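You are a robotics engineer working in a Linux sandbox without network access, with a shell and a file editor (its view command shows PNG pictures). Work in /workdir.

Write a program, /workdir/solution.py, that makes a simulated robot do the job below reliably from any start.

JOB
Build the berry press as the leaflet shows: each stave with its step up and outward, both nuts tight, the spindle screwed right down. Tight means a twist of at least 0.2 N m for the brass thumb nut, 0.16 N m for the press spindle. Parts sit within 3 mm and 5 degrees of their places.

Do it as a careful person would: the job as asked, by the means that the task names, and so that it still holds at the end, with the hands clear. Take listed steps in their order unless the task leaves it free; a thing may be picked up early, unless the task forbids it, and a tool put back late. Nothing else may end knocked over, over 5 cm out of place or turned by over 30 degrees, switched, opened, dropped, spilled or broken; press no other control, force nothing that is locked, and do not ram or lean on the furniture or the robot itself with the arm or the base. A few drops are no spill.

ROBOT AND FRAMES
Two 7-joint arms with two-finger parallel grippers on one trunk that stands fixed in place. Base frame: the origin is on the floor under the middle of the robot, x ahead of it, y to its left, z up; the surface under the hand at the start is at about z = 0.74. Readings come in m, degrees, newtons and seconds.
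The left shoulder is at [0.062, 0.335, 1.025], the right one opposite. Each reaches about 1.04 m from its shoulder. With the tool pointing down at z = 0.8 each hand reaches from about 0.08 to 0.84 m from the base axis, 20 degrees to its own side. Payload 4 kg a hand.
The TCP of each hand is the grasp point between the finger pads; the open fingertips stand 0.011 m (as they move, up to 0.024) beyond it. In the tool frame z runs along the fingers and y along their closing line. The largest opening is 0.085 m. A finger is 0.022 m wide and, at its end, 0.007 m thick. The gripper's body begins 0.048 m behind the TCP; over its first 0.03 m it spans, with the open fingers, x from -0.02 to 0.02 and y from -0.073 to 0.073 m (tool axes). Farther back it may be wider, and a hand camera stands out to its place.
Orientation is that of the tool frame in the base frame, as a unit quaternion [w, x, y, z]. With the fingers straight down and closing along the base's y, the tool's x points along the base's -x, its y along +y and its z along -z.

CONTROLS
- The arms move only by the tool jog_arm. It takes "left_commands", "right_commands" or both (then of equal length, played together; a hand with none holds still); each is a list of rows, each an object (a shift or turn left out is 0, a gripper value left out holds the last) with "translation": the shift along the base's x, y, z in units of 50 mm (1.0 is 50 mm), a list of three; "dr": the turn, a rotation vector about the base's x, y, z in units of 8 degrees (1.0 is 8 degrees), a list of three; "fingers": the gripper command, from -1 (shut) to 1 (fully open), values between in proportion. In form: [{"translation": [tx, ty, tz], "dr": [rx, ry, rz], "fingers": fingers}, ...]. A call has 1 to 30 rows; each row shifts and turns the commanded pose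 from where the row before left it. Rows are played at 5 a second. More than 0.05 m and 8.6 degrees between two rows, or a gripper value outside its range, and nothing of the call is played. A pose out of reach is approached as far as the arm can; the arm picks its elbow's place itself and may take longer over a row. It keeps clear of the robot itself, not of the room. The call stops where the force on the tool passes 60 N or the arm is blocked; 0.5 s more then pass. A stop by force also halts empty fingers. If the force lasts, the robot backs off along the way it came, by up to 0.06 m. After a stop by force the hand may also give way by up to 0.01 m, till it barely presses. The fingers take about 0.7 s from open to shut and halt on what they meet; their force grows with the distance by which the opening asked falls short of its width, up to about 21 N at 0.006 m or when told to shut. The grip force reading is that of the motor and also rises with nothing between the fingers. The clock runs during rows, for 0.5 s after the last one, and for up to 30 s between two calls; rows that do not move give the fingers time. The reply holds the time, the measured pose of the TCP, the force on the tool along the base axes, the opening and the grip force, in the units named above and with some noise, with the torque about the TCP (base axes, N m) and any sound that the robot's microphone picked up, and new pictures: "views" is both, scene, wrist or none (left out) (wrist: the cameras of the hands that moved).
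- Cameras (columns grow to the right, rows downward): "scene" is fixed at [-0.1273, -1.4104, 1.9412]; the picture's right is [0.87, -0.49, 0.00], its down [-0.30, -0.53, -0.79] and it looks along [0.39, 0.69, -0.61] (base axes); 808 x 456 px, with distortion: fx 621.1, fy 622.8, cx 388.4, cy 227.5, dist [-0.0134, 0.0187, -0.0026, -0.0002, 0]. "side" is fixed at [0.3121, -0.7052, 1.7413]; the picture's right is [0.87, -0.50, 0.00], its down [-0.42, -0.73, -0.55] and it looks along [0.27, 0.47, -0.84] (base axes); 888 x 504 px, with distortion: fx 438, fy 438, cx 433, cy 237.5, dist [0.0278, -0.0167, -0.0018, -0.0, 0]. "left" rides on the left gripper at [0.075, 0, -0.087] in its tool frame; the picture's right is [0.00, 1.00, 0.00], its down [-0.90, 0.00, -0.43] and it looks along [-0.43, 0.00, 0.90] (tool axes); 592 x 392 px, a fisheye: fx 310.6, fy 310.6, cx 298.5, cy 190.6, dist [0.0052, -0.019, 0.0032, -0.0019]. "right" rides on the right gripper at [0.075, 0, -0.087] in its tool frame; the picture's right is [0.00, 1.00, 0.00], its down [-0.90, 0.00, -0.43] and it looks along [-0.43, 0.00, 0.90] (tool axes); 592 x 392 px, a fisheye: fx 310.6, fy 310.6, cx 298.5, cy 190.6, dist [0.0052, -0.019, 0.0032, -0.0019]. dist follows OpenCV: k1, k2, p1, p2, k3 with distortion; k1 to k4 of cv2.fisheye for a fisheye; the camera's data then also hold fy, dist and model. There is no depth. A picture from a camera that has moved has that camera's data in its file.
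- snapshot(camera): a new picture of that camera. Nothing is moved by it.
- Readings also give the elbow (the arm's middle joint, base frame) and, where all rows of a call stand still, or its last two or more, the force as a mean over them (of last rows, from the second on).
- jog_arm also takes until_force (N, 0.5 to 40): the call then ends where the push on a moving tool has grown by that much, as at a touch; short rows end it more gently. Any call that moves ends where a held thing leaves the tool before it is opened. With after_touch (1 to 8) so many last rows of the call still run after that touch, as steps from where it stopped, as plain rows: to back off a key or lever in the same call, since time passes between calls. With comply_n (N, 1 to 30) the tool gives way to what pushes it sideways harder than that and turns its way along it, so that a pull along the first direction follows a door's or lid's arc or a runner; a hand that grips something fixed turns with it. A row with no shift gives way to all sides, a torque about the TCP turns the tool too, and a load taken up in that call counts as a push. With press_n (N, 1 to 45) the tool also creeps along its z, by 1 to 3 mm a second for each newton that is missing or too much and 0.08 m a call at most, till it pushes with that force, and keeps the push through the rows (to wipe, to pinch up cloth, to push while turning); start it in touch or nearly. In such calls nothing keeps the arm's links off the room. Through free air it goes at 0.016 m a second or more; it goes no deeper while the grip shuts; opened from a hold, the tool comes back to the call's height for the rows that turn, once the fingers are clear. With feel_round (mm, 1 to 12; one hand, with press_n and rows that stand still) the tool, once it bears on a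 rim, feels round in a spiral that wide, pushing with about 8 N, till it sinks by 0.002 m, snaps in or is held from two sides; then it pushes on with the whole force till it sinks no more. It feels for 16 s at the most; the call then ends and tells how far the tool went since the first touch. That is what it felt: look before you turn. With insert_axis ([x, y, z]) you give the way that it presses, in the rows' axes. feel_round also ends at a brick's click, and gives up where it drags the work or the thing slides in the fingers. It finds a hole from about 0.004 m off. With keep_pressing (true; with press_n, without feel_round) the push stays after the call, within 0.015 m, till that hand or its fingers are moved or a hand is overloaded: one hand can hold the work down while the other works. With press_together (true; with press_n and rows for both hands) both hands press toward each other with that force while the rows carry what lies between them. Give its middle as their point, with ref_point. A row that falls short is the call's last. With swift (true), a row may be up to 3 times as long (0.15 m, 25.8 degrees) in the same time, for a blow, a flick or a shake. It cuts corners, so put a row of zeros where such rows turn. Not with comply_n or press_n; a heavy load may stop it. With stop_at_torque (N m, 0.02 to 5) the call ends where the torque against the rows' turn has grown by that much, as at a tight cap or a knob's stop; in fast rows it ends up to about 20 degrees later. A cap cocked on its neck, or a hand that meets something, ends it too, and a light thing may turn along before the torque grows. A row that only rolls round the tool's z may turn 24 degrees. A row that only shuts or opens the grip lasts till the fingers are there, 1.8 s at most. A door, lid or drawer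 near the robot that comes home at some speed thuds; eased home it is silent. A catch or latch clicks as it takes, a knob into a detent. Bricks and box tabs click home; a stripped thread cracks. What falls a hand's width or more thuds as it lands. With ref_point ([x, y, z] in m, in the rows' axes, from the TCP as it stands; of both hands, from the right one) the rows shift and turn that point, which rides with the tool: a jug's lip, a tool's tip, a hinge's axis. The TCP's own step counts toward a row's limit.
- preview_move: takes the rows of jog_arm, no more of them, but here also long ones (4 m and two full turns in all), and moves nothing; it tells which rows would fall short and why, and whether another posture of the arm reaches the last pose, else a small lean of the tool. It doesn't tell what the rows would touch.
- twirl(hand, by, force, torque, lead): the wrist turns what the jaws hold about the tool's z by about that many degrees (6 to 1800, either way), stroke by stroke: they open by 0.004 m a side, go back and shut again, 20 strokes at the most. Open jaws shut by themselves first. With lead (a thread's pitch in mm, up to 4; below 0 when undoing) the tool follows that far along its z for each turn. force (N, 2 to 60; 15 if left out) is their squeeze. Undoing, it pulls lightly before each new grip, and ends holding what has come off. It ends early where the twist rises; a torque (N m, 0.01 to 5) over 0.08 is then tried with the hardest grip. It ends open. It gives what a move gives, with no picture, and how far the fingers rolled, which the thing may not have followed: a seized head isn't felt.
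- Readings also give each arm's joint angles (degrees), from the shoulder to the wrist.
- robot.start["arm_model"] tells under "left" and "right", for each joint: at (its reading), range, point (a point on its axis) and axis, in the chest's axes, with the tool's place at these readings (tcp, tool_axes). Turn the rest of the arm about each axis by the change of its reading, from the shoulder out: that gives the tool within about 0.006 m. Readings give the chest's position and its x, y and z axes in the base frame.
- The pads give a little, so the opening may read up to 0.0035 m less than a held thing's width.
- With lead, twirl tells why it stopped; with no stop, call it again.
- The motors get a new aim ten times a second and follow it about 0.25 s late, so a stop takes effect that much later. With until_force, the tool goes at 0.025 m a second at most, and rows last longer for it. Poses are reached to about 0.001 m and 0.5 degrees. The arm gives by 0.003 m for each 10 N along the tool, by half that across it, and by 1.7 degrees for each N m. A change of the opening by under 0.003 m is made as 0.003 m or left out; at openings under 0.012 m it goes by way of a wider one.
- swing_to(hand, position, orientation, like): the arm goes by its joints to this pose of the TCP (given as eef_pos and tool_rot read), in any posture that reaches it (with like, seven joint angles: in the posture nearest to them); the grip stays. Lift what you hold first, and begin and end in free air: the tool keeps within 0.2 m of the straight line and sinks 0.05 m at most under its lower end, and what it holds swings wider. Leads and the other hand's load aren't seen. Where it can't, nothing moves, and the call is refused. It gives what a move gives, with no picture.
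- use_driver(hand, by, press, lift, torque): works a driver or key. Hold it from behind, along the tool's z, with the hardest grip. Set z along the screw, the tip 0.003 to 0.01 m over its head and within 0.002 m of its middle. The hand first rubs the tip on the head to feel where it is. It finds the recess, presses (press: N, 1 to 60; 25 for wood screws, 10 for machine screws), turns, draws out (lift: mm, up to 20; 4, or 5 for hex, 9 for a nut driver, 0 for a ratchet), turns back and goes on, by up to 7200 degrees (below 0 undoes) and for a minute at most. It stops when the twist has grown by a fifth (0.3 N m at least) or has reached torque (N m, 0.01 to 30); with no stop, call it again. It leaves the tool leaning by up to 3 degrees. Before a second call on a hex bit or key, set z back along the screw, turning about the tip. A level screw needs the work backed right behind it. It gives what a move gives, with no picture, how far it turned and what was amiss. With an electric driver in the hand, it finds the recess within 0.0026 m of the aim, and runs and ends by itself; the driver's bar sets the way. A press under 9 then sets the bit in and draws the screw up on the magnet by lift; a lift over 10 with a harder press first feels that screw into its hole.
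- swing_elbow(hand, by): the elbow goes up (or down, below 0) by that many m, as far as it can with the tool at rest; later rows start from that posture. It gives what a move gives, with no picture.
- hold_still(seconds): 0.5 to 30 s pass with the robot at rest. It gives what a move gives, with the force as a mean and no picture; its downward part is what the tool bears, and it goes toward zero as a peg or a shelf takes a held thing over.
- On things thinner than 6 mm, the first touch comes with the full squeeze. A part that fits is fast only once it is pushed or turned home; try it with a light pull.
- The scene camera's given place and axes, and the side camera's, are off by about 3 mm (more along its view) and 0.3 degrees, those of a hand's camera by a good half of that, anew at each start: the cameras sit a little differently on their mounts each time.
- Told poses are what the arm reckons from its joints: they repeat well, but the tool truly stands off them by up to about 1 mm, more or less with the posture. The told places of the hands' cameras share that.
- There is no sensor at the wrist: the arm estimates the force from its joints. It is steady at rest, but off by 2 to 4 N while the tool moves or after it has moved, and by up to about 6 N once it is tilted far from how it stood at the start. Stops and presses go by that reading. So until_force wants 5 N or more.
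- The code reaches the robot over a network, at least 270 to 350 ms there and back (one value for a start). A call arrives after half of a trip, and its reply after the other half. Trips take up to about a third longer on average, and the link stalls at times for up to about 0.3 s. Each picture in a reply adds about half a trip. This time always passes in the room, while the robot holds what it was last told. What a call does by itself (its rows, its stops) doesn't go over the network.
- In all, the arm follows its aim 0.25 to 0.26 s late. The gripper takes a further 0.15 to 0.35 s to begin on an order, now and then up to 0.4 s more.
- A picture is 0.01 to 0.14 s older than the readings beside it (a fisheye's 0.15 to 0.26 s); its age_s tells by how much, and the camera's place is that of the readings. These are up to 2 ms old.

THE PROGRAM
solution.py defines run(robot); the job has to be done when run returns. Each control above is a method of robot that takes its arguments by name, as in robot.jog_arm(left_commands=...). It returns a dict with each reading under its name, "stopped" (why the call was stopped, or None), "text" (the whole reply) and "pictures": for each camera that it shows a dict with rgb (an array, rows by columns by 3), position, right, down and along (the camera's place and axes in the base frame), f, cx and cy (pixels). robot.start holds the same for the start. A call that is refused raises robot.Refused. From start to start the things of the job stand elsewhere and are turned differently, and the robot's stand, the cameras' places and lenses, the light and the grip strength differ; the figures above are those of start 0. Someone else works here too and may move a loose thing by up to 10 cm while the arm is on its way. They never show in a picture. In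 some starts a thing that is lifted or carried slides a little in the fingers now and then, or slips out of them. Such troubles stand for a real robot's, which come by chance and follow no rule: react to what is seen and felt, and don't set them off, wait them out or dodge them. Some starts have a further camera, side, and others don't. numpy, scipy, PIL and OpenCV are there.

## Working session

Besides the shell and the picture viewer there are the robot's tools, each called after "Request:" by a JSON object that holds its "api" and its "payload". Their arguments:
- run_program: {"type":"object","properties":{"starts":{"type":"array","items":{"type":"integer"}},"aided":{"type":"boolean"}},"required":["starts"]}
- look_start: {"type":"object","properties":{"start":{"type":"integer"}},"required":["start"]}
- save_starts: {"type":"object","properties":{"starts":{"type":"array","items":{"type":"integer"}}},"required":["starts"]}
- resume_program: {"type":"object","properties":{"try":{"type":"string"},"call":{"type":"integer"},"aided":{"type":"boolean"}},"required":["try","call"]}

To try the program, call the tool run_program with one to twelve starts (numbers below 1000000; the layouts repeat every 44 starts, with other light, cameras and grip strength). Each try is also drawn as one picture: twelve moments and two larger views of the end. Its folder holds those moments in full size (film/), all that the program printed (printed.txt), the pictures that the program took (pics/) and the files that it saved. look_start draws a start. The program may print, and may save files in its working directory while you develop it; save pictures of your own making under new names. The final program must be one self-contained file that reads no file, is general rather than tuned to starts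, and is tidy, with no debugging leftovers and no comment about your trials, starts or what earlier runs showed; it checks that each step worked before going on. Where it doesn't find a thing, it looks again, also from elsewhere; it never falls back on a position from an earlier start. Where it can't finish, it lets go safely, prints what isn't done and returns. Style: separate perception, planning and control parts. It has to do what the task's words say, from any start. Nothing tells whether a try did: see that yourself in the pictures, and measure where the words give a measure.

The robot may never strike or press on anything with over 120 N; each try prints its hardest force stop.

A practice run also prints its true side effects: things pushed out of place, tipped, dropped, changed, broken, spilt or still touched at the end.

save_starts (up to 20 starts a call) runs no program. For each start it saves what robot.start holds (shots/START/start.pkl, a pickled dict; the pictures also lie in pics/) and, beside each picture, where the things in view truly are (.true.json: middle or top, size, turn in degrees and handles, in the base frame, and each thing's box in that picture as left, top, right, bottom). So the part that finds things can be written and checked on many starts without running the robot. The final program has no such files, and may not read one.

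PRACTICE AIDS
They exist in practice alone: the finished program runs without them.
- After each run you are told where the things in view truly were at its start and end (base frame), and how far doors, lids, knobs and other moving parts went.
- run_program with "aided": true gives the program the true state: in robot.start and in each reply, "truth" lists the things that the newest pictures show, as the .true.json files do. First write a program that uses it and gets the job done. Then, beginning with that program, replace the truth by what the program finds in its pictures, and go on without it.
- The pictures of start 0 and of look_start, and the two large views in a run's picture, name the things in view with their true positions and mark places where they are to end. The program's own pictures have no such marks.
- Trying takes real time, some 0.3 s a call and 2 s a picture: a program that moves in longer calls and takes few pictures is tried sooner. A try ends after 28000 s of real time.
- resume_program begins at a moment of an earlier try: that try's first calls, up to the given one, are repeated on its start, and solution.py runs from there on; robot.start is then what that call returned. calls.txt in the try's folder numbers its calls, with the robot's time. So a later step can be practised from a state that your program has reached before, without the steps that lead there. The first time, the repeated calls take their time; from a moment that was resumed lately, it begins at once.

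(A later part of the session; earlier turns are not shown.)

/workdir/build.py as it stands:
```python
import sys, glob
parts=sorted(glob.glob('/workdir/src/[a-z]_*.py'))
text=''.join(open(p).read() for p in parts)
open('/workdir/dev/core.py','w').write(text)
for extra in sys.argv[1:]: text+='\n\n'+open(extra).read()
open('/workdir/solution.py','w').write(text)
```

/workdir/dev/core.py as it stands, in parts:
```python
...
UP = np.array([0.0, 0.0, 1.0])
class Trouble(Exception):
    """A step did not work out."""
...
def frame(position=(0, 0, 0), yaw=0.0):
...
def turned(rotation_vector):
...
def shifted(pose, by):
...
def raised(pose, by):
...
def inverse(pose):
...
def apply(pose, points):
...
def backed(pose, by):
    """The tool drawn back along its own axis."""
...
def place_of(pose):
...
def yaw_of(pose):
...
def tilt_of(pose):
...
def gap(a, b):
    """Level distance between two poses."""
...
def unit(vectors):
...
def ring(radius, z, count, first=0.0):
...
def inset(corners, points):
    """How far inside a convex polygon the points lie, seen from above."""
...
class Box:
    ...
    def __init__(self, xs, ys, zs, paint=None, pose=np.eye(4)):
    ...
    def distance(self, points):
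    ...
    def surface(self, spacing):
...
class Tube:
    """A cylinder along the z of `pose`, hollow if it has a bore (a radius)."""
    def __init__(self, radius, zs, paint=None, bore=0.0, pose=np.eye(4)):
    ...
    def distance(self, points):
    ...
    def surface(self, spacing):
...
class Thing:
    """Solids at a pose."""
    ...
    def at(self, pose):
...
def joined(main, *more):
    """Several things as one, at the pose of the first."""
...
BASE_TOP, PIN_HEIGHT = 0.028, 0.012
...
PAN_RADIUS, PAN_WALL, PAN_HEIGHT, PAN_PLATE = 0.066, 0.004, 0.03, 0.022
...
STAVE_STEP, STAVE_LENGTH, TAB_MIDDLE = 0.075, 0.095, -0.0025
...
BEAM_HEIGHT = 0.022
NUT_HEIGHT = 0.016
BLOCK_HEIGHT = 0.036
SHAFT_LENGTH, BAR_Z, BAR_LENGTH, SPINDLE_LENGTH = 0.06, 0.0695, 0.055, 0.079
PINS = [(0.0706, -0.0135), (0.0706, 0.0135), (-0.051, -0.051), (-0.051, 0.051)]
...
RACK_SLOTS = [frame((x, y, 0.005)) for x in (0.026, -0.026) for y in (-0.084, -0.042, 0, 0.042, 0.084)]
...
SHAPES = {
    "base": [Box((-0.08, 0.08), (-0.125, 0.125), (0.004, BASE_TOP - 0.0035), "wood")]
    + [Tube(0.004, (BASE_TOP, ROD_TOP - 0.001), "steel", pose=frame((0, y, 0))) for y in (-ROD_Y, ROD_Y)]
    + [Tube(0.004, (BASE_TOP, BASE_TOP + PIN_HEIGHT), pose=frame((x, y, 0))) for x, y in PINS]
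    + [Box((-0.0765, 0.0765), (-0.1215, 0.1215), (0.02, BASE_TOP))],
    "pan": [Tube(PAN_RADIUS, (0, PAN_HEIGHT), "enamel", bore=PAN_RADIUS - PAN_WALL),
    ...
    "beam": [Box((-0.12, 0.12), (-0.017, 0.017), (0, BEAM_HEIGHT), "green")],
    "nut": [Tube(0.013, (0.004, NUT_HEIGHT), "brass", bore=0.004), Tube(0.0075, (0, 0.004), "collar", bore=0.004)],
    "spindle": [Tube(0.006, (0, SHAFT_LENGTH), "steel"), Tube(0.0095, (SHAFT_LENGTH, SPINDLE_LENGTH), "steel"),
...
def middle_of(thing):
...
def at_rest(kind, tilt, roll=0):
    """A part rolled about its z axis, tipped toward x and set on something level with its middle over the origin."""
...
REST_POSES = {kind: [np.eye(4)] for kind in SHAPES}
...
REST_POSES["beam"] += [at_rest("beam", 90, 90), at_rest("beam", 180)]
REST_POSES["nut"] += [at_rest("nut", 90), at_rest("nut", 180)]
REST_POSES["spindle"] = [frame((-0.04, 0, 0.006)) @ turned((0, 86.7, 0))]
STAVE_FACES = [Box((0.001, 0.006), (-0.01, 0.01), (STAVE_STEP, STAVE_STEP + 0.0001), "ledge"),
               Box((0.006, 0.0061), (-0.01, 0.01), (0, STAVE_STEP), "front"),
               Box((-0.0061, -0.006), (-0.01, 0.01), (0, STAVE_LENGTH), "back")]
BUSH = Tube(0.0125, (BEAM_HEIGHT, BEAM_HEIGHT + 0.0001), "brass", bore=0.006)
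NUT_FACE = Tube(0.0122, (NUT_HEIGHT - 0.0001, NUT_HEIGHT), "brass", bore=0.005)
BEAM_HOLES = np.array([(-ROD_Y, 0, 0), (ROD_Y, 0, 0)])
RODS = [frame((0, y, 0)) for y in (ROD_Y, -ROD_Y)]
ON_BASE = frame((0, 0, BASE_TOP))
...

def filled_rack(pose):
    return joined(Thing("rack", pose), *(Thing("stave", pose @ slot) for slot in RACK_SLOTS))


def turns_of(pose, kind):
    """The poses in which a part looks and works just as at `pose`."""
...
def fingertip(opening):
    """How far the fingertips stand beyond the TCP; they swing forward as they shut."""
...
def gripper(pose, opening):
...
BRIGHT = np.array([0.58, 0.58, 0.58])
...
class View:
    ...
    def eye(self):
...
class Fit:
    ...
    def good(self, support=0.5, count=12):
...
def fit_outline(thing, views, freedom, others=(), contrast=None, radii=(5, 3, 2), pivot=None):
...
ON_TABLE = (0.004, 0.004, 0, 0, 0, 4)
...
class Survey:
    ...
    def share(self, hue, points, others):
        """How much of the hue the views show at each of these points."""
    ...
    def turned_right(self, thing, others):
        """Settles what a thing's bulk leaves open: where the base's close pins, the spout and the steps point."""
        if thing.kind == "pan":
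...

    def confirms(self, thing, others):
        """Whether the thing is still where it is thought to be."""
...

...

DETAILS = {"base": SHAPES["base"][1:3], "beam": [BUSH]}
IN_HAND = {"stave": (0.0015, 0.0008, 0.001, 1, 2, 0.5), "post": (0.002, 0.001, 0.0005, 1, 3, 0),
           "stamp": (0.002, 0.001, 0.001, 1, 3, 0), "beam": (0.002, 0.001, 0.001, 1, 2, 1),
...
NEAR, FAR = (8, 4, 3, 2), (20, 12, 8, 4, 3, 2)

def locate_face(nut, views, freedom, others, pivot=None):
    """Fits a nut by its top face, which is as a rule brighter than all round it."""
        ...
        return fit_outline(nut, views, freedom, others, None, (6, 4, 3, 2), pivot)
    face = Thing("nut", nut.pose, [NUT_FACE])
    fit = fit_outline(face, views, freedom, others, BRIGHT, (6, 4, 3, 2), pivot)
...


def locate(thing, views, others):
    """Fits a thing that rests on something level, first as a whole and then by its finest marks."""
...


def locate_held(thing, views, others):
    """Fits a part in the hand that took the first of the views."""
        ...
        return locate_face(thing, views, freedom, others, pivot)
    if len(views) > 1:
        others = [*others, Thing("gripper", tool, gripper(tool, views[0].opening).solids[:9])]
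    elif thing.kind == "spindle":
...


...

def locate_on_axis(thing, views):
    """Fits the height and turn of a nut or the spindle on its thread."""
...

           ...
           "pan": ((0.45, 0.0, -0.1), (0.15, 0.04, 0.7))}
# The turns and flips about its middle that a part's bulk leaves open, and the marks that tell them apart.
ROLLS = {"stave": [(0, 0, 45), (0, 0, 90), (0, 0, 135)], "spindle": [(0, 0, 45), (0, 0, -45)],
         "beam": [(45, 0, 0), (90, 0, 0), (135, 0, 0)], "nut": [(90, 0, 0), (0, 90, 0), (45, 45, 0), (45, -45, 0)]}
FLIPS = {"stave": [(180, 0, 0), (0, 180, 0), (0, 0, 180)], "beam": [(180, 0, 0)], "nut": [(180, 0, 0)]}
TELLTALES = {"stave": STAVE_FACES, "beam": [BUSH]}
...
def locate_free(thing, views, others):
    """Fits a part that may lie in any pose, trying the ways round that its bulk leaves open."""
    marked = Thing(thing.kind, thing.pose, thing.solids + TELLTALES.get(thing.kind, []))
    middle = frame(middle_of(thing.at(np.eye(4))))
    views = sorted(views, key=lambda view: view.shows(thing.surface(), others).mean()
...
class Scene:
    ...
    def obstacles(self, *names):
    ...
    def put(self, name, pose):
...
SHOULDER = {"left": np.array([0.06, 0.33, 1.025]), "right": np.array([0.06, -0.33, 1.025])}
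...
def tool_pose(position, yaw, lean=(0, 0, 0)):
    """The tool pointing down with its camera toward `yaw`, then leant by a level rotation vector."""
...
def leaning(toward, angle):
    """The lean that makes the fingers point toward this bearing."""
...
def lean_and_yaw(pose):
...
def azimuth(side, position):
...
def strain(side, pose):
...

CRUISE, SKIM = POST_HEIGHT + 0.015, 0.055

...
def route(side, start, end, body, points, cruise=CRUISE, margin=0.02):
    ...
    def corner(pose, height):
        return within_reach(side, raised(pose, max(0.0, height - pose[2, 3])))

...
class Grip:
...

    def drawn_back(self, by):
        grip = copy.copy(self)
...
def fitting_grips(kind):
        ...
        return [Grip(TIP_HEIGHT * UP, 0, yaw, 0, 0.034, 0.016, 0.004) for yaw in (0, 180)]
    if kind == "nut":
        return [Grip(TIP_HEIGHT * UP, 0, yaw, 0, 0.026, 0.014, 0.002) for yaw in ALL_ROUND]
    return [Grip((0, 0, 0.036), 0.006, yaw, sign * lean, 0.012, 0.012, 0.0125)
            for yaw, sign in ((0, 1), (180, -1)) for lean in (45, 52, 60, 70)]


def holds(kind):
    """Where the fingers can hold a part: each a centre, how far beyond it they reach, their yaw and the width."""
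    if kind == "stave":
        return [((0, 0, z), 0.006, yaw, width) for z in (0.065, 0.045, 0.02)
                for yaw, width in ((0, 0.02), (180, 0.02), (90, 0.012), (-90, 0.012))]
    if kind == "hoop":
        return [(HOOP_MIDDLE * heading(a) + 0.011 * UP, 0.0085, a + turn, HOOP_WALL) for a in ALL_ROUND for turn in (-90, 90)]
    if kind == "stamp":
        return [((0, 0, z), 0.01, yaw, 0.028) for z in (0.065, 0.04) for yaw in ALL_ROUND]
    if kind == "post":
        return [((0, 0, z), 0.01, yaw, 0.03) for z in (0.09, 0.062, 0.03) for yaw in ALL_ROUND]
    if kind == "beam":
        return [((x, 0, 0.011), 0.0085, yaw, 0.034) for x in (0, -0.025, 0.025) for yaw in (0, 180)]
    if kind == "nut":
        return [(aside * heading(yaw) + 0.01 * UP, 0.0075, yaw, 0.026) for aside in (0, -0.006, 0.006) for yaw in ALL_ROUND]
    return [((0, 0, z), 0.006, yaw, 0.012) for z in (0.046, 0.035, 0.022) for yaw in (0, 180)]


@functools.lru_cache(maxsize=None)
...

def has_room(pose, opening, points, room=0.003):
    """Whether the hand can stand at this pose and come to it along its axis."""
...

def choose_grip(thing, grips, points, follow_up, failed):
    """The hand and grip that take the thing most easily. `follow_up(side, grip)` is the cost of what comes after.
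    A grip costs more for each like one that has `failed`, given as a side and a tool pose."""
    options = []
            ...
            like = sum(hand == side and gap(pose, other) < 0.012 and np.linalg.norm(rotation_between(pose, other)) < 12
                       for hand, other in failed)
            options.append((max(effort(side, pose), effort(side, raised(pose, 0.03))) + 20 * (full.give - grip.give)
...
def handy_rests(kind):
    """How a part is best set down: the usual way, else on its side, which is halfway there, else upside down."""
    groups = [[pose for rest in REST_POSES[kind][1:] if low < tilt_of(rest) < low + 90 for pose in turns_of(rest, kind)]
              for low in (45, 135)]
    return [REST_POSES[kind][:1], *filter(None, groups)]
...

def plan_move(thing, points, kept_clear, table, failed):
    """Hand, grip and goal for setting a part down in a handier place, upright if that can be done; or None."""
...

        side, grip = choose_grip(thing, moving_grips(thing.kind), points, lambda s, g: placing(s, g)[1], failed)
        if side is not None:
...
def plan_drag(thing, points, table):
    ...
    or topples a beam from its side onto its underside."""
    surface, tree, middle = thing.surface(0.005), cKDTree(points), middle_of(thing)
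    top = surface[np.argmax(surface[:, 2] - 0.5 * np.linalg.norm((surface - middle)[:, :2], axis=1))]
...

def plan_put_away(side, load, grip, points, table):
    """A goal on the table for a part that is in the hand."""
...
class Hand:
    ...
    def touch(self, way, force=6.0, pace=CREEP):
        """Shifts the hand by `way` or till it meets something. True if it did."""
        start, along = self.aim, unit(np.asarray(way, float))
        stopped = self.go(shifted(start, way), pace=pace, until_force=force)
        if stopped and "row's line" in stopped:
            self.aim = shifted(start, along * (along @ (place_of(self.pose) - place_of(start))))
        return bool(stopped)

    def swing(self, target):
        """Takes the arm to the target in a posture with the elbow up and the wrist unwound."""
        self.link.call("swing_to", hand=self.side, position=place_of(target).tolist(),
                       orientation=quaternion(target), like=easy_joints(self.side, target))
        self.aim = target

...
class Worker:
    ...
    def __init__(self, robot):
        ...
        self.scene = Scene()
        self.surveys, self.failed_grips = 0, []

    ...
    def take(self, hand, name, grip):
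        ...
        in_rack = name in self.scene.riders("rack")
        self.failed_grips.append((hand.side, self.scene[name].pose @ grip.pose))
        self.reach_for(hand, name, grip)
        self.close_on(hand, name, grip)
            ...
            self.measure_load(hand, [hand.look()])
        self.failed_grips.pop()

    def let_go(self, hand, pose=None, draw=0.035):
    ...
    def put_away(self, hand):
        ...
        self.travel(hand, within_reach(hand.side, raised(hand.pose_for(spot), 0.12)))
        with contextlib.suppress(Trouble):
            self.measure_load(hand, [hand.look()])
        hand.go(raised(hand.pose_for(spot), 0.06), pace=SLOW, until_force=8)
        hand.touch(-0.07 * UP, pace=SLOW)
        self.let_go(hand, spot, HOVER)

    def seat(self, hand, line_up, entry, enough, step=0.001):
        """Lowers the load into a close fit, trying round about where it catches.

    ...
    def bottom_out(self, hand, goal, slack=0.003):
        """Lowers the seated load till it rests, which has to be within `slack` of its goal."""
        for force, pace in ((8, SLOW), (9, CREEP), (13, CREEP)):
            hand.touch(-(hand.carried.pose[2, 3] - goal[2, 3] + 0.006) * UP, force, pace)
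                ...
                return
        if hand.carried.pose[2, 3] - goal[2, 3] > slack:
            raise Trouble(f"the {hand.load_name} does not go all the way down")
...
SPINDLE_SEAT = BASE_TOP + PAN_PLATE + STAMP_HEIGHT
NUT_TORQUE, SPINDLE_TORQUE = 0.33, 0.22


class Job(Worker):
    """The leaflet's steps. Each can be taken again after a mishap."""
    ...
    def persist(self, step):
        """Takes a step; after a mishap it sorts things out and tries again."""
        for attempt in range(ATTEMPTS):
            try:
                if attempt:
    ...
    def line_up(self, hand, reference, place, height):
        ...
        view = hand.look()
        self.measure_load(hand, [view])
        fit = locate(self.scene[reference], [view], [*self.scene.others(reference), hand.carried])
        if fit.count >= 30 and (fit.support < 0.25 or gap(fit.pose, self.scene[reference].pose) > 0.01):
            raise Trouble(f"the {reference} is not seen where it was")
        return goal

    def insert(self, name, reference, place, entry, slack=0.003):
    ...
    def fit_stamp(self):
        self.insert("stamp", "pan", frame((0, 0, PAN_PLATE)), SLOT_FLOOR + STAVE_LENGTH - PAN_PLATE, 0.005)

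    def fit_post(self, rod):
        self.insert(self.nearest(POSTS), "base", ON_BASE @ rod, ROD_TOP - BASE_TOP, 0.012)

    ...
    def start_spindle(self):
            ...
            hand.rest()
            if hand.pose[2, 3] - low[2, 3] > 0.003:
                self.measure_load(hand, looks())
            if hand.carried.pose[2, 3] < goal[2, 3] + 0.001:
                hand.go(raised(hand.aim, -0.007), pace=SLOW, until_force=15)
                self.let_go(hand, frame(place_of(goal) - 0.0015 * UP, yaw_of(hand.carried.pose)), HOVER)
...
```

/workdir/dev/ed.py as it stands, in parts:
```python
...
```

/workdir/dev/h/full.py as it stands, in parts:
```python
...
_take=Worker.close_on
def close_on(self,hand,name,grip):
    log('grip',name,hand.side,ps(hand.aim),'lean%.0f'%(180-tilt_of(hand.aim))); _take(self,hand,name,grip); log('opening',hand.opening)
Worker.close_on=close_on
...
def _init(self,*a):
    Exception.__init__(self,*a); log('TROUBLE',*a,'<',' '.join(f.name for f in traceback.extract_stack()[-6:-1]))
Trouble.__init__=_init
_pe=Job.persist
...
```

View /workdir/v/a.png

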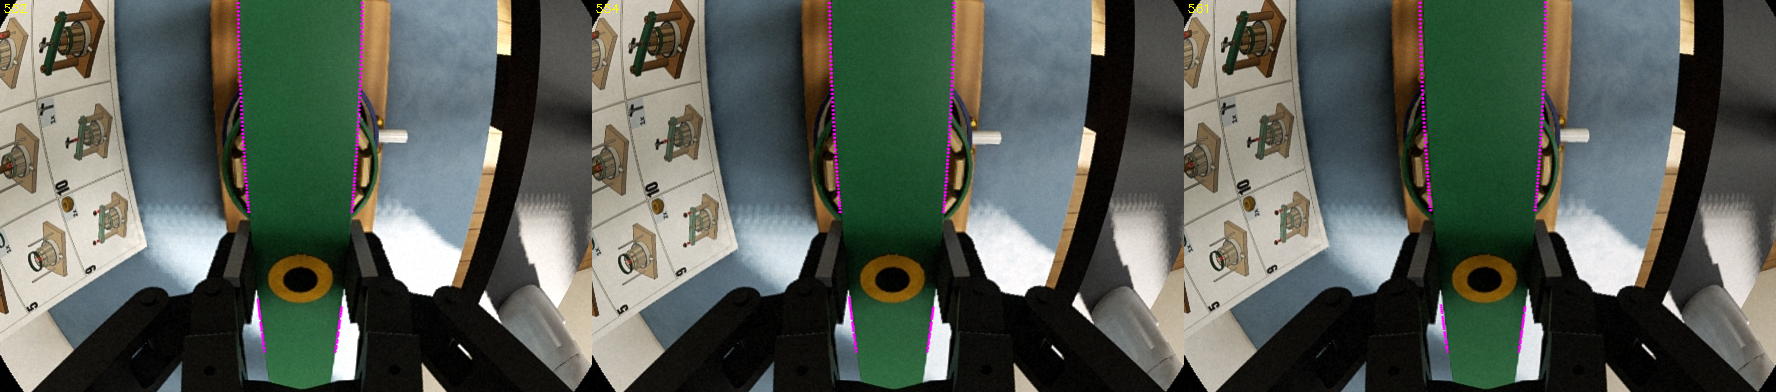

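```bash
cd /workdir; cat > /tmp/e1.py <<'E'
from ed import *
# 1 eased corners
sub('e','''CRUISE, SKIM =''','''def eased(side, pose):
    """A pose at this height that the arm reaches; if need be, the fingers swing outward for it."""
    lean, yaw = lean_and_yaw(pose)
    outward = leaning(azimuth(side, place_of(pose)), 15)
    poses = [within_reach(side, tool_pose(place_of(pose), yaw, lean + share * (outward - lean))) for share in (0, 0.3, 0.6, 1)]
    return next((pose for pose in poses if strain(side, pose) < 1), poses[0])


CRUISE, SKIM =''')
sub('e','''        return within_reach(side, raised(pose, max(0.0, height - pose[2, 3])))''','''        return eased(side, raised(pose, max(0.0, height - pose[2, 3])))''')
# 2 failed grips
sub('g','''        self.failed_grips.append((hand.side, self.scene[name].pose @ grip.pose))
''','''        self.tried_grips.append((hand.side, self.scene[name].pose @ grip.pose))
''')
sub('g','''        self.failed_grips.pop()
''','')
sub('g','failed_grips','tried_grips',0); sub('h','failed_grips','tried_grips',0)
sub('h','''        """Takes a step; after a mishap it sorts things out and tries again."""
''','''        """Takes a step; after a mishap it sorts things out and tries again."""
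        self.tried_grips = []
''')
sub('e','''follow_up, failed):''','''follow_up, tried):''')
sub('e','''that has `failed`,''','''that has been `tried`,''')
sub('e','''for hand, other in failed)''','''for hand, other in tried)''')
sub('e','''table, failed):''','''table, tried):''')
sub('e','''[1], failed)''','''[1], tried)''')
# 3 holds, purchase
cut('e','''    if kind == "nut":
        return [(aside''','''def has_room''','''    if kind == "nut":
        return [((0, 0, 0.01), 0.0075, yaw, 0.026) for yaw in ALL_ROUND]
    return [((0, 0, z), 0.006, yaw, width) for z, width in ((0.046, 0.012), (0.035, 0.012), (0.022, 0.012), (0.01, 0.012),
                                                           (BAR_Z, BAR_LENGTH)) for yaw in (0, 180)]


@functools.lru_cache(maxsize=None)
def moving_grips(kind):
    """Grips with which a part can be set down elsewhere. Leaning ones reach farther, and they can turn it over."""
    if kind == "pan":
        return pan_grips()
    part, grips = Thing(kind, np.eye(4)), []
    coarse, fine = part.surface(0.005), part.surface(0.0015)
    asides = (0, -0.007, 0.007) if kind == "nut" else (0,)
    for (centre, beyond, yaw, width), lean, aside, play in itertools.product(holds(kind), LEANS, asides, (0.014, 0.007)):
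        grip = Grip(centre, beyond, yaw, lean, width, play)
        grip.pose = grip.pose @ frame((aside, 0, 0))
        grip.give = min(0.0125, grip.purchase(fine) - 0.004)
        if grip.give >= 0 and gripper(grip.pose, grip.opening).distance(coarse).min() > 0.002:
            grips.append(grip)
    return grips


''')
sub('e','''    def drawn_back(self, by):''','''    def purchase(self, surface):
        """How far the fingertips reach past the first of these points of the part that both pads bear on."""
        x, y, z = apply(inverse(self.pose), surface).T
        return min((fingertip(self.width) - z[(np.abs(x) < 0.0095) & (np.abs(y - side * self.width / 2) < 0.0005)]).max(initial=0)
                   for side in (-1, 1))

    def drawn_back(self, by):''')
cut('e','''    surface, tree, middle = thing.surface(0.005), cKDTree(points), middle_of(thing)''','''def plan_put_away''','''    surface, tree = thing.surface(0.005), cKDTree(points)
    over = surface[:, 2] - 0.2 * np.linalg.norm((surface - middle_of(thing))[:, :2], axis=1)
    tops = []
    for point in surface[np.argsort(-over)]:
        if len(tops) < 5 and all(np.linalg.norm((point - top)[:2]) > 0.015 for top in tops):
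            tops.append(point)
    options = []
    for shift in (*ring(0.035, 0, 12), *ring(0.07, 0, 12)):
        start, *way, end = (tree.query(surface + share * shift)[0].min() for share in np.linspace(0, 1, 6))
        if inset(table, surface + shift).min() > 0.04:
            righting = -unit(shift) @ thing.pose[:3, 2] * (thing.kind == "beam")
            worth = 30 * min(end, 0.04) - 200 * max(0.0, start - min(way)) + righting
            options += [(0.1 * rank - worth, top, shift) for rank, top in enumerate(tops)]
    for _, top, shift in sorted(options, key=lambda option: option[0]):
        hands = [(side, backed(tool_pose(top, yaw, leaning(azimuth(side, top), lean)), fingertip(0) + 0.003))
                 for side, yaw, lean in itertools.product(SHOULDER, ALL_ROUND, (0, 20))]
        for side, pose in sorted(hands, key=lambda hand: effort(*hand)):
            if (math.isfinite(effort(side, pose) + effort(side, shifted(pose, shift)))
                    and all(has_room(shifted(pose, share * shift), 0, points) for share in (0, 0.5, 1))):
                return side, pose, shift
    raise Trouble(f"no hand can get at the {thing.kind}")


''')
# 5 spindle
sub('h','''            if hand.pose[2, 3] - low[2, 3] > 0.003:
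                self.measure_load(hand, looks())
            if hand.carried.pose[2, 3] < goal[2, 3] + 0.001:
''','''            held_back = hand.pose[2, 3] - low[2, 3] < 0.005
            if not held_back:
                self.measure_load(hand, looks())
            if held_back or hand.carried.pose[2, 3] < goal[2, 3] + 0.001:
''')
# 6 slack
cut('g','''        for force, pace in ((8, SLOW), (9, CREEP), (13, CREEP)):''','''        if hand.carried.pose[2, 3] - goal[2, 3] > slack''','''        for push in range(8):
            before = hand.carried.pose[2, 3] - goal[2, 3]
            hand.touch(-(before + 0.006) * UP, min(8 + 2.5 * push, 14), CREEP if push else SLOW)
            over = hand.carried.pose[2, 3] - goal[2, 3]
            if over < 0.003 or (push >= 2 and before - over < 0.001):
                break
''')
sub('g','''        if hand.carried.pose[2, 3] - goal[2, 3] > slack:''','''        if over > slack:''')
sub('h','''- PAN_PLATE, 0.005)''','''- PAN_PLATE, SLIDE)''')
sub('h','''ROD_TOP - BASE_TOP, 0.012)''','''ROD_TOP - BASE_TOP, SLIDE)''')
sub('h','''NUT_TORQUE, SPINDLE_TORQUE = 0.33, 0.22
''','''NUT_TORQUE, SPINDLE_TORQUE = 0.33, 0.22
# How far a tall part may have slid in the fingers unseen.
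SLIDE = 0.022
''')
# 7 nut
sub('b','NUT_HEIGHT = 0.016','NUT_HEIGHT, NUT_COLLAR = 0.015, 0.005')
sub('b','''[Tube(0.013, (0.004, NUT_HEIGHT), "brass", bore=0.004), Tube(0.0075, (0, 0.004), "collar", bore=0.004)]''','''[Tube(0.013, (NUT_COLLAR, NUT_HEIGHT), "brass"), Tube(0.008, (0, NUT_COLLAR), "collar")]''')
sub('b','''[at_rest("nut", 90), at_rest("nut", 180)]''','''[at_rest("nut", 45), at_rest("nut", 90), at_rest("nut", 180)]''')
sub('b','''NUT_FACE = Tube(0.0122, (NUT_HEIGHT - 0.0001, NUT_HEIGHT), "brass", bore=0.005)''','''NUT_FACES = [Tube(0.0123, (NUT_HEIGHT - 0.0001, NUT_HEIGHT), "top", bore=0.005),
             Tube(0.0123, (NUT_COLLAR, NUT_COLLAR + 0.0001), "underside"), Tube(0.0077, (0, 0.0001), "end", bore=0.0045)]''')
sub('d','[NUT_FACE]','NUT_FACES[:1]')
sub('d','''"nut": [(90, 0, 0), (0, 90, 0), (45, 45, 0), (45, -45, 0)]}''','''
         "nut": [*ring(40, 0, 6), *ring(75, 0, 9), *ring(110, 0, 9), *ring(145, 0, 6), (180, 0, 0)]}''')
sub('d','''(135, 0, 0)], 
''','''(135, 0, 0)],
''')
sub('d','''"beam": [(180, 0, 0)], "nut": [(180, 0, 0)]}''','''"beam": [(180, 0, 0)], "nut": [*ring(20, 0, 5), (180, 0, 0)]}''')
sub('d','''"beam": [BUSH]}
# The places''','''"beam": [BUSH], "nut": NUT_FACES}
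# The places''')
sub('e','''    groups = [[pose for rest in REST_POSES[kind][1:] if low < tilt_of(rest) < low + 90 for pose in turns_of(rest, kind)]
              for low in (45, 135)]''','''    groups = [[pose for rest in REST_POSES[kind][1:] if low < tilt_of(rest) < low + 60 for pose in turns_of(rest, kind)]
              for low in (60, 150)]''')
# 8 false stops
cut('f','''        """Shifts the hand by `way` or till''','''    def swing''','''        """Shifts the hand by `way` or till it meets something. True if it did.
        The felt force can jump as the arm sets off, so a stop right there is tried once more."""
        start, origin, along = self.aim, self.pose, unit(np.asarray(way, float))
        for _ in range(2):
            stopped = self.go(shifted(start, way), pace=pace, until_force=force)
            if stopped and "row's line" in stopped:
                self.aim = shifted(start, along * (along @ (place_of(self.pose) - place_of(origin))))
            if not stopped or gap(origin, self.pose) > 0.001:
                break
        return bool(stopped)

''')
sub('f','''(place_of(self.pose) - place_of(origin))))''','''(place_of(self.pose) - place_of(start))))''')
sub('f','''start, origin, along = self.aim, self.pose,''','''start, origin, along = self.aim, self.pose,''')
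# 10 beam in hand
sub('d','''    if len(views) > 1:
        others =''','''    if thing.kind == "beam":
        thing = with_telltales(thing)
    if len(views) > 1:
        others =''')
sub('d','''    marked = Thing(thing.kind, thing.pose, thing.solids + TELLTALES.get(thing.kind, []))
''','''    marked = with_telltales(thing)
''')
sub('d','''TELLTALES = {"stave": STAVE_FACES, "beam": [BUSH], "nut": NUT_FACES}
''','')
sub('d',''' that a part's bulk leaves open, and the marks that tell them apart.''',''' that a part's bulk leaves open.''')
sub('b','''BEAM_HOLES =''','''TELLTALES = {"stave": STAVE_FACES, "beam": [BUSH], "nut": NUT_FACES}
BEAM_HOLES =''')
sub('b','''def filled_rack''','''def with_telltales(thing):
    """A part with the marks that tell which way round it is."""
    return Thing(thing.kind, thing.pose, SHAPES[thing.kind] + TELLTALES.get(thing.kind, []))


def filled_rack''')
E
cd dev; PYTHONPATH=$PYTHONPATH:. python3 /tmp/e1.py; cd ..; python3 build.py; cat > /tmp/t1.py <<'E'
from t8 import *
import time
cases=[(59,18,814),(59,18,894),(59,18,936),(59,18,1069),(59,18,1128),(59,18,1182),(59,19,1151),(59,3,709),(59,3,796),(61,29,747),(61,29,792),(61,29,842),(61,29,913)]
def one(c):
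    run,s,n=c
    vs=vs_between(run,s,n-45,n)[-13:]
    others=[t for t in vs[-1].things if t.kind!='nut' or t.pose[2,3]>0.9 and tilt_of(t.pose)<1]
    line=[l for l in open(f'runs/{run:03d}_start{s}/log.txt') if l.startswith('[%d] hunt nut'%n)][0]
    mid=np.array(line.split('mid [')[1].split(']')[0].split(),float)
    t=Thing('nut',np.eye(4)); t=t.at(frame(mid)@turned((70,50,0))@frame(-middle_of(t)))
    t0=time.time(); f=locate_free(t,vs,others); t=with_telltales(t.at(f.pose))
    print(c,ps(f.pose),'%.2f'%f.support,f.count,'%.0fs'%(time.time()-t0),flush=True)
    return np.hstack([draw(v,[t],3,(middle_of(t),30,30),others=others) for v in vs[-3:]])
from multiprocessing import Pool
show(Pool(2).map(one,cases),3)
E
cd dev; PYTHONPATH=$PYTHONPATH:. python3 /tmp/t1.py
```

```text
(59, 18, 936) [0.4666 0.0799 0.9210 y-3.6 t0.0] 0.80 461 16s
(59, 18, 814) [0.4668 0.0799 0.9210 y-3.7 t0.0] 0.79 459 17s
(59, 18, 894) [0.4664 0.0798 0.9210 y176.3 t0.0] 0.75 480 17s
(59, 18, 1069) [0.4863 0.3389 0.7400 y9.9 t0.0] 0.85 443 17s
(59, 18, 1128) [0.4726 0.2205 0.7400 y-67.0 t0.0] 0.84 442 17s
(59, 19, 1151) [0.5408 -0.0928 0.7680 y140.0 t0.0] 0.70 426 17s
(59, 18, 1182) [0.4552 0.1522 0.7514 y-90.7 t93.5] 0.79 479 17s
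(59, 3, 709) [0.4797 -0.0986 0.9210 y3.0 t0.0] 0.74 476 16s
(61, 29, 792) [0.4371 -0.2244 0.7457 y-11.6 t45.0] 0.88 395 16s
(59, 3, 796) [0.4782 -0.2012 0.7550 y9.9 t180.0] 0.72 648 17s
(61, 29, 842) [0.4471 -0.1993 0.7530 y73.0 t90.0] 0.70 397 16s
(61, 29, 747) [0.4346 -0.2263 0.7457 y39.4 t45.0] 0.75 401 16s
(61, 29, 913) [0.4236 -0.7358 0.7550 y180.0 t180.0] 0.78 598 19s
```

View /workdir/v/a.png

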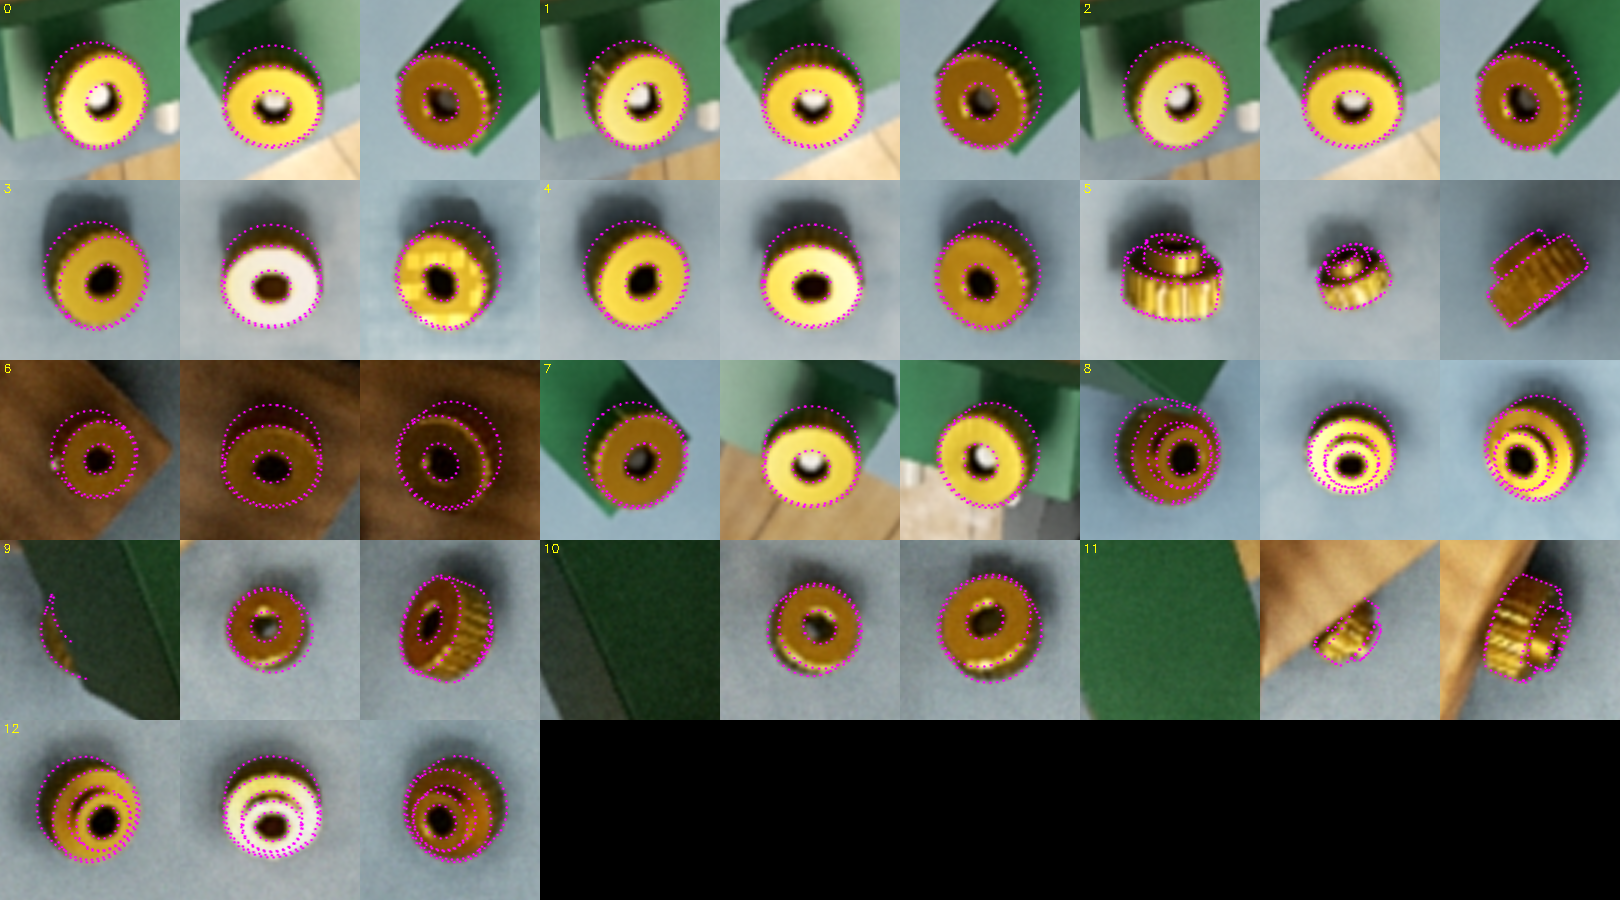

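```bash
cd /workdir; cat > /tmp/t1.py <<'E'
from t8 import *
import re
rows={'locate':[],'locate_held':[],'locate_on_axis':[]}
for d in sorted(glob.glob('runs/061_*')):
    s=int(d.split('start')[1])
    for l in open(d+'/log.txt'):
        m=re.match(r'\[(\d+)\] (locate|locate_held|locate_on_axis) nut 1 ',l)
        if m: rows[m[2]].append((s,int(m[1])))
for k,cs in rows.items():
    out=[]
    for s,n in cs:
        v=at(61,n,s); t=thing(v,'nut')
        if tilt_of(t.pose)>20: continue
        fr={'locate':(0.003,0.003,0,0,0,0),'locate_held':(0.002,0.002,0.0005,0,0,0),'locate_on_axis':(0.002,0.002,0.005,0,0,0)}[k]
        piv=frame(place_of(t.pose),yaw_of(v.tool))
        a=fit_outline(Thing('nut',t.pose,NUT_FACES[:1]),[v],fr,(),BRIGHT,(6,4,3,2),piv)
        b=fit_outline(with_telltales(t),[v],fr,(),None,(6,4,3,2),piv)
        out.append([a.support,b.support,*(1000*(place_of(inverse(piv)@a.pose))),*(1000*(place_of(inverse(piv)@b.pose)-place_of(inverse(piv)@a.pose)))])
    out=np.array(out); print(k,len(out)); np.set_printoptions(precision=2,suppress=True,linewidth=150)
    for q in (0,10,50,90,100): print(q,np.percentile(out,q,axis=0))
# rack both ways at first hover
for d in sorted(glob.glob('runs/06[1]_*')+glob.glob('runs/059_*')):
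    s=int(d.split('start')[1]); run=int(d[5:8]); out=[]
    ns=[int(l[1:l.index(']')]) for l in open(d+'/log.txt') if re.match(r'\[\d+\] locate stave 1 ',l)][:10]
    for n in ns:
        v=at(run,n,s); t=thing(v,'stave',place_of(v.tool)-0.15*UP); o=rest(v,t)
        f=[fit_outline(with_telltales(t.at(t.pose@frame(yaw=y))),[v],ON_TABLE,o,None,NEAR,frame(place_of(t.pose))).support for y in (0,180)]
        out.append('%.0f/%.0f'%(100*f[0],100*f[1]))
    print(run,s,' '.join(out))
E
cd dev; PYTHONPATH=$PYTHONPATH:. python3 /tmp/t1.py
```

```text
locate 22
0 [ 0.36  0.51 -3.74 -1.83  0.   -2.55 -1.91  0.  ]
10 [ 0.66  0.67 -2.68 -1.39  0.   -0.27 -0.18  0.  ]
50 [ 0.94  0.72 -0.42  0.39  0.    0.01 -0.01  0.  ]
90 [1.   0.76 0.3  1.53 0.   0.05 0.02 0.  ]
100 [1.   0.8  1.09 3.37 0.   0.09 0.2  0.  ]
locate_held 46
0 [ 0.3   0.47 -1.74 -1.19 -0.27 -3.71 -0.95 -0.3 ]
10 [ 0.4   0.7  -1.36 -0.43 -0.13 -1.21 -0.16 -0.13]
50 [ 0.61  0.8  -0.78 -0.06  0.04  0.15  0.02  0.05]
90 [ 1.    0.85 -0.11  0.22  0.12  0.27  0.23  0.21]
100 [1.   0.91 1.7  0.9  0.22 0.77 0.72 0.36]
locate_on_axis 118
0 [ 0.13  0.26 -2.94 -1.31 -9.01 -4.71 -0.42 -5.12]
10 [ 0.42  0.55 -2.45 -0.78 -5.23 -2.29 -0.13 -3.19]
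50 [ 0.76  0.69 -1.53 -0.16 -1.22  0.34  0.02  0.38]
90 [0.98 0.79 1.59 0.72 3.27 1.3  0.31 1.97]
100 [1.   0.88 2.82 1.14 5.71 2.63 0.67 8.01]
59 1 
59 13 
59 14 92/66 79/64 99/71 71/58 80/58 74/62 72/56 67/54 85/65 80/64
59 16 
59 17 84/47 94/57 91/49 98/59 97/79 93/66 95/49 92/86 98/73 95/81
59 18 84/59 81/52 72/52 64/50 75/62 94/63 97/63 99/60 92/54 87/65
59 19 83/70 84/67 94/59 84/63 98/61 74/61 86/62 75/59 90/64 72/65
59 2 95/72 97/70 95/62 40/43
59 21 
59 3 98/92 98/74 92/82 69/49 75/45 64/45 69/46 86/56 70/53 96/44
59 5 
59 9 78/39 90/83 91/84 96/62 83/49 50/48 91/63 97/69 86/57 84/50
61 1 83/65 98/63 89/64 94/62 67/59 91/49 91/58 92/56 98/61 81/63
61 13 99/75 99/65 98/67 57/45 69/54 55/44 68/55 68/57 69/56 89/63
61 16 74/54 93/53 93/60 97/60 90/64 99/74 98/63 98/76 78/59 96/62
61 21 
61 23 73/61 71/61 94/63 79/67 83/61 75/65 98/64 98/64 79/66 72/73
61 24 79/61 75/62 89/62 94/73 79/62 75/59 75/62 76/62 74/62 79/62
61 25 78/83 57/96 68/95 47/82 25/23 91/74 90/62 98/85 33/46 64/66
61 26 79/59 76/62 75/61 79/57 80/73 94/77 76/57 82/68 79/62 75/62
61 28 98/80 98/66 98/77 90/59 79/63 81/58 77/62 94/61 86/64 76/59
61 29 83/61 90/72 83/58 87/61 81/62 94/54 83/66 96/63 95/63 73/62
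61 31 95/58 98/62 95/53 82/64 74/65 96/59 94/62 93/53 98/66 96/68
61 5 97/61 96/54 72/60 76/68 88/79 73/63 83/62 77/62 74/59 78/59
```

```bash
cd /workdir; cat > /tmp/e1.py <<'E'
from ed import *
cut('d','def locate_face','def locate(thing','''def locate_nut(nut, views, freedom, others, pivot=None):
    """Fits an upright nut by its top face if that is brighter than all round it, and any other by all its edges."""
    radii = (6, 4, 3, 2)
    face = fit_outline(Thing("nut", nut.pose, NUT_FACES[:1]), views, freedom, others, BRIGHT, radii, pivot)
    if face.good(0.7) and tilt_of(nut.pose) < 20:
        return face
    return fit_outline(with_telltales(nut), views, freedom, others, None, radii, pivot)


def locate_rack(rack, views):
    """Fits the full rack both ways round; the steps of its staves tell which is right."""
    racks = (filled_rack(rack.pose @ frame(yaw=turn), STAVE_FACES) for turn in (0, 180))
    return max((fit_outline(rack, views, ON_TABLE, (), None, NEAR) for rack in racks), key=lambda fit: fit.support)


''')
sub('d','locate_face','locate_nut',0)
sub('d','''        face = locate_nut(thing.at(fit.pose), views, (0.002, 0.002, 0, 0, 0, 0), others, pivot)
        return face if face.good() else fit''','''        fine = locate_nut(thing.at(fit.pose), views, (0.002, 0.002, 0, 0, 0, 0), others, pivot)
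        return fine if fine.good() else fit''')
sub('b','''def filled_rack(pose):
    return joined(Thing("rack", pose), *(Thing("stave", pose @ slot) for slot in RACK_SLOTS))''','''def filled_rack(pose, marks=()):
    return joined(Thing("rack", pose), *(Thing("stave", pose @ slot, [*SHAPES["stave"], *marks]) for slot in RACK_SLOTS))''')
cut('d','''        """Settles what a thing's bulk leaves open: where the base's''','''    def confirms''','''        """Settles what a thing's bulk leaves open: where the pan's spout and the base's close pins point."""
        if thing.kind == "pan":
            spout = sum(self.share("plain", apply(thing.pose, ring(r, 0.014, 180)), others) for r in (0.078, 0.085, 0.092))
            return thing.pose @ frame(yaw=2 * np.argmax(sum(np.roll(spout, k) for k in range(-2, 3))))
        if thing.kind == "base":
            pins = [(x, y, BASE_TOP + z) for x, y in PINS for z in (0.004, 0.008)]
            return max(thing.pose, thing.pose @ frame(yaw=180), key=lambda pose: self.share("brass", apply(pose, pins), others).sum())
        return thing.pose

''')
sub('h','''        with contextlib.suppress(Trouble):
            self.calibrate(self.use(far))
''','''        with contextlib.suppress(Trouble):
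            self.calibrate(self.use(far))
        rack = self.scene["rack"]
        fit = locate_rack(rack, self.look_about(apply(rack.pose, (0, 0, STAVE_STEP))))
        if not fit.good(0.35):
            raise Trouble("the rack is not seen where it was")
        self.scene.put("rack", fit.pose)
''')
sub('h','''            self.measure_load(hand, [view])
            self.measure("pan", [view])
''','''            self.measure_load(hand, [view])
            if abs(apply(hand.load.pose, (TAB_MIDDLE, 0, STAVE_STEP))[1]) > 0.0027:
                hand.load.pose = hand.load.pose @ frame(yaw=180)
                raise Trouble("the stave is the wrong way round in the fingers")
            self.measure("pan", [view])
''')
sub('/workdir/dev/h/full.py','''def close_on(self,hand,name,grip):
    log('grip',name,hand.side,ps(hand.aim),''','''_lr=locate_rack
def locate_rack(rack,views):
    log('rack',len(views),['%.2f'%fit_outline(filled_rack(rack.pose@frame(yaw=t),STAVE_FACES),views,ON_TABLE,(),None,NEAR).support for t in (0,180)]); r=_lr(rack,views); log('rack',dps(rack.pose,r.pose)); return r
_se=Hand.settle
def settle(self,target,point=(0,0,0),*a):
    c=CALLS[0]; a0=self.aim; m0=apply(self.pose,point)-apply(target,point); _se(self,target,point,*a)
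    log('settle',CALLS[0]-c,np.round(1000*m0,1),np.round(1000*(apply(self.pose,point)-apply(target,point)),1),np.round(1000*(apply(self.aim,point)-apply(a0,point)),1))
Hand.settle=settle
def close_on(self,hand,name,grip):
    log('grip',name,hand.side,'miss',np.round(1000*(place_of(hand.pose)-place_of(self.scene[name].pose@grip.pose)),1),ps(hand.aim),''')
sub('/workdir/dev/h/full.py','''    Exception.__init__(self,*a); log(''','''    Exception.__init__(self,*a)
    if sys._getframe(2).f_code.co_name!='low_route': log(''')
E
cd dev; PYTHONPATH=$PYTHONPATH:. python3 /tmp/e1.py; cd ..; python3 build.py; cat > /tmp/t1.py <<'E'
from t8 import *
import time,re
# in-hand stave offsets in good runs
off=[]
for d in glob.glob('runs/061_*'):
    s=int(d.split('start')[1])
    for l in open(d+'/log.txt'):
        m=re.match(r'\[(\d+)\] locate_held stave 1 \[ *(\S+)',l)
        if m and s!=25: off.append(float(m[2]))
print(np.percentile(off,[0,5,50,95,100]))
for k in ('stave','hoop','stamp','post','beam','nut','spindle'): 
    t0=time.time(); g=moving_grips(k); print(k,len(g),np.round(np.percentile([x.give for x in g],[0,25,50,100]),4),'%.1fs'%(time.time()-t0))
S,d=state(61,21,'r2')
name='pan'; points=S.obstacles(name); goals=[S['base'].pose@ON_BASE]
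def placing(side,grip): return choose_goal(side,grip,goals,0.028,points)
side,grip=choose_grip(S[name],fitting_grips('pan'),points,lambda s,g:placing(s,g)[1],[])
start=raised(S['pan'].pose@grip.pose,0.03); end=raised(goals[0]@grip.pose,0.028)
body=joined(gripper(np.eye(4),0.075),Thing('pan',inverse(grip.pose)))
t0=time.time(); w=load_route(side,start,end,body,points); print(time.time()-t0); [print(ps(p)) for p in w]
S,d=state(61,24,'r2')
t0=time.time(); r=plan_move(S['spindle'],S.obstacles('spindle'),np.zeros((0,3)),S.table,[]); print(r and (r[0],ps(r[1].pose),r[1].width,ps(r[2])),time.time()-t0)
r=plan_drag(S['spindle'],S.obstacles('spindle'),S.table); print(r[0],ps(r[1]),r[2])
for tilt in (45,90,180):
  for yaw in (0,90,180,270):
    t=Thing('nut',frame((0.45,-0.4,0.74),yaw)@at_rest('nut',tilt))
    t0=time.time(); r=plan_move(t,S.obstacles(),np.zeros((0,3)),S.table,[]); print(tilt,yaw,r and (r[0],ps(t.pose@r[1].pose),'give %.4f'%r[1].give,ps(r[2]),ps(r[2]@r[1].pose)),'%.0fs'%(time.time()-t0))
E
cd dev; PYTHONPATH=$PYTHONPATH:. python3 /tmp/t1.py
```

```text
[-1.2  -0.7  -0.25  0.1   0.6 ]
stave 560 [0.008  0.0125 0.0125 0.0125] 0.4s
hoop 336 [0.0095 0.011  0.0123 0.0125] 0.8s
stamp 684 [0.0083 0.0111 0.0125 0.0125] 1.4s
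post 1440 [0.0085 0.0115 0.0125 0.0125] 1.5s
beam 160 [0.0125 0.0125 0.0125 0.0125] 0.5s
nut 1728 [0.0058 0.0077 0.0086 0.0093] 0.8s
spindle 392 [0.0031 0.0083 0.0088 0.0125] 0.3s
6.423374891281128
[0.5612 0.4864 1.0029 y-17.4 t162.5]
[0.4825 -0.0010 1.0029 y-20.7 t163.2]
[0.4825 -0.0010 0.8289 y-20.5 t150.0]
('right', '[-0.0230 0.0000 0.0038 y0.0 t75.0]', 0.012, '[0.3900 -0.7456 0.7460 y60.0 t86.7]') 1.174760103225708
right [0.5489 -0.6445 0.7858 y-30.0 t180.0] [-0.   -0.07  0.  ]
45 0 ('right', '[0.4611 -0.4000 0.7688 y-0.0 t150.0]', 'give 0.0069', '[0.4520 -0.3960 0.7400 y60.0 t0.0]', '[0.4496 -0.4002 0.7679 y60.0 t165.0]') 2s
45 90 ('right', '[0.4500 -0.3867 0.7686 y-90.0 t165.0]', 'give 0.0072', '[0.4520 -0.3960 0.7400 y180.0 t0.0]', '[0.4551 -0.3960 0.7693 y-0.0 t150.0]') 4s
45 180 ('right', '[0.4412 -0.4000 0.7693 y-0.0 t180.0]', 'give 0.0086', '[0.4520 -0.3960 0.7400 y180.0 t0.0]', '[0.4587 -0.3960 0.7666 y-0.0 t135.0]') 3s
45 270 ('right', '[0.4500 -0.4111 0.7688 y-90.0 t150.0]', 'give 0.0069', '[0.4520 -0.3960 0.7400 y60.0 t0.0]', '[0.4496 -0.4002 0.7679 y60.0 t165.0]') 5s
90 0 ('right', '[0.4697 -0.4000 0.7688 y-0.0 t150.0]', 'give 0.0022', '[0.4940 -0.4590 0.7400 y-120.0 t0.0]', '[0.5019 -0.4453 0.7672 y-120.0 t120.0]') 1s
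90 90 ('right', '[0.4500 -0.3803 0.7688 y90.0 t150.0]', 'give 0.0022', '[0.4940 -0.3540 0.7400 y-120.0 t0.0]', '[0.5019 -0.3403 0.7672 y-120.0 t120.0]') 5s
90 180 ('right', '[0.4545 -0.4000 0.7695 y-0.0 t180.0]', 'give 0.0058', '[0.4558 -0.3895 0.7530 y-120.0 t90.0]', '[0.4543 -0.3921 0.7695 y60.0 t180.0]') 2s
90 270 ('right', '[0.4500 -0.4197 0.7688 y-90.0 t150.0]', 'give 0.0022', '[0.4940 -0.3330 0.7400 y-120.0 t0.0]', '[0.5019 -0.3193 0.7672 y-120.0 t120.0]') 5s
180 0 ('right', '[0.4570 -0.4000 0.7665 y-0.0 t180.0]', 'give 0.0035', '[0.4520 -0.3960 0.7550 y180.0 t180.0]', '[0.4590 -0.3960 0.7665 y-0.0 t180.0]') 25s
180 90 ('right', '[0.4570 -0.4000 0.7665 y-0.0 t180.0]', 'give 0.0035', '[0.4520 -0.3960 0.7550 y-90.0 t180.0]', '[0.4590 -0.3960 0.7665 y-0.0 t180.0]') 25s
180 180 ('right', '[0.4570 -0.4000 0.7665 y-0.0 t180.0]', 'give 0.0035', '[0.4520 -0.3960 0.7550 y-0.0 t180.0]', '[0.4590 -0.3960 0.7665 y-0.0 t180.0]') 25s
180 270 ('right', '[0.4570 -0.4000 0.7665 y-0.0 t180.0]', 'give 0.0035', '[0.4520 -0.3960 0.7550 y90.0 t180.0]', '[0.4590 -0.3960 0.7665 y-0.0 t180.0]') 25s
```

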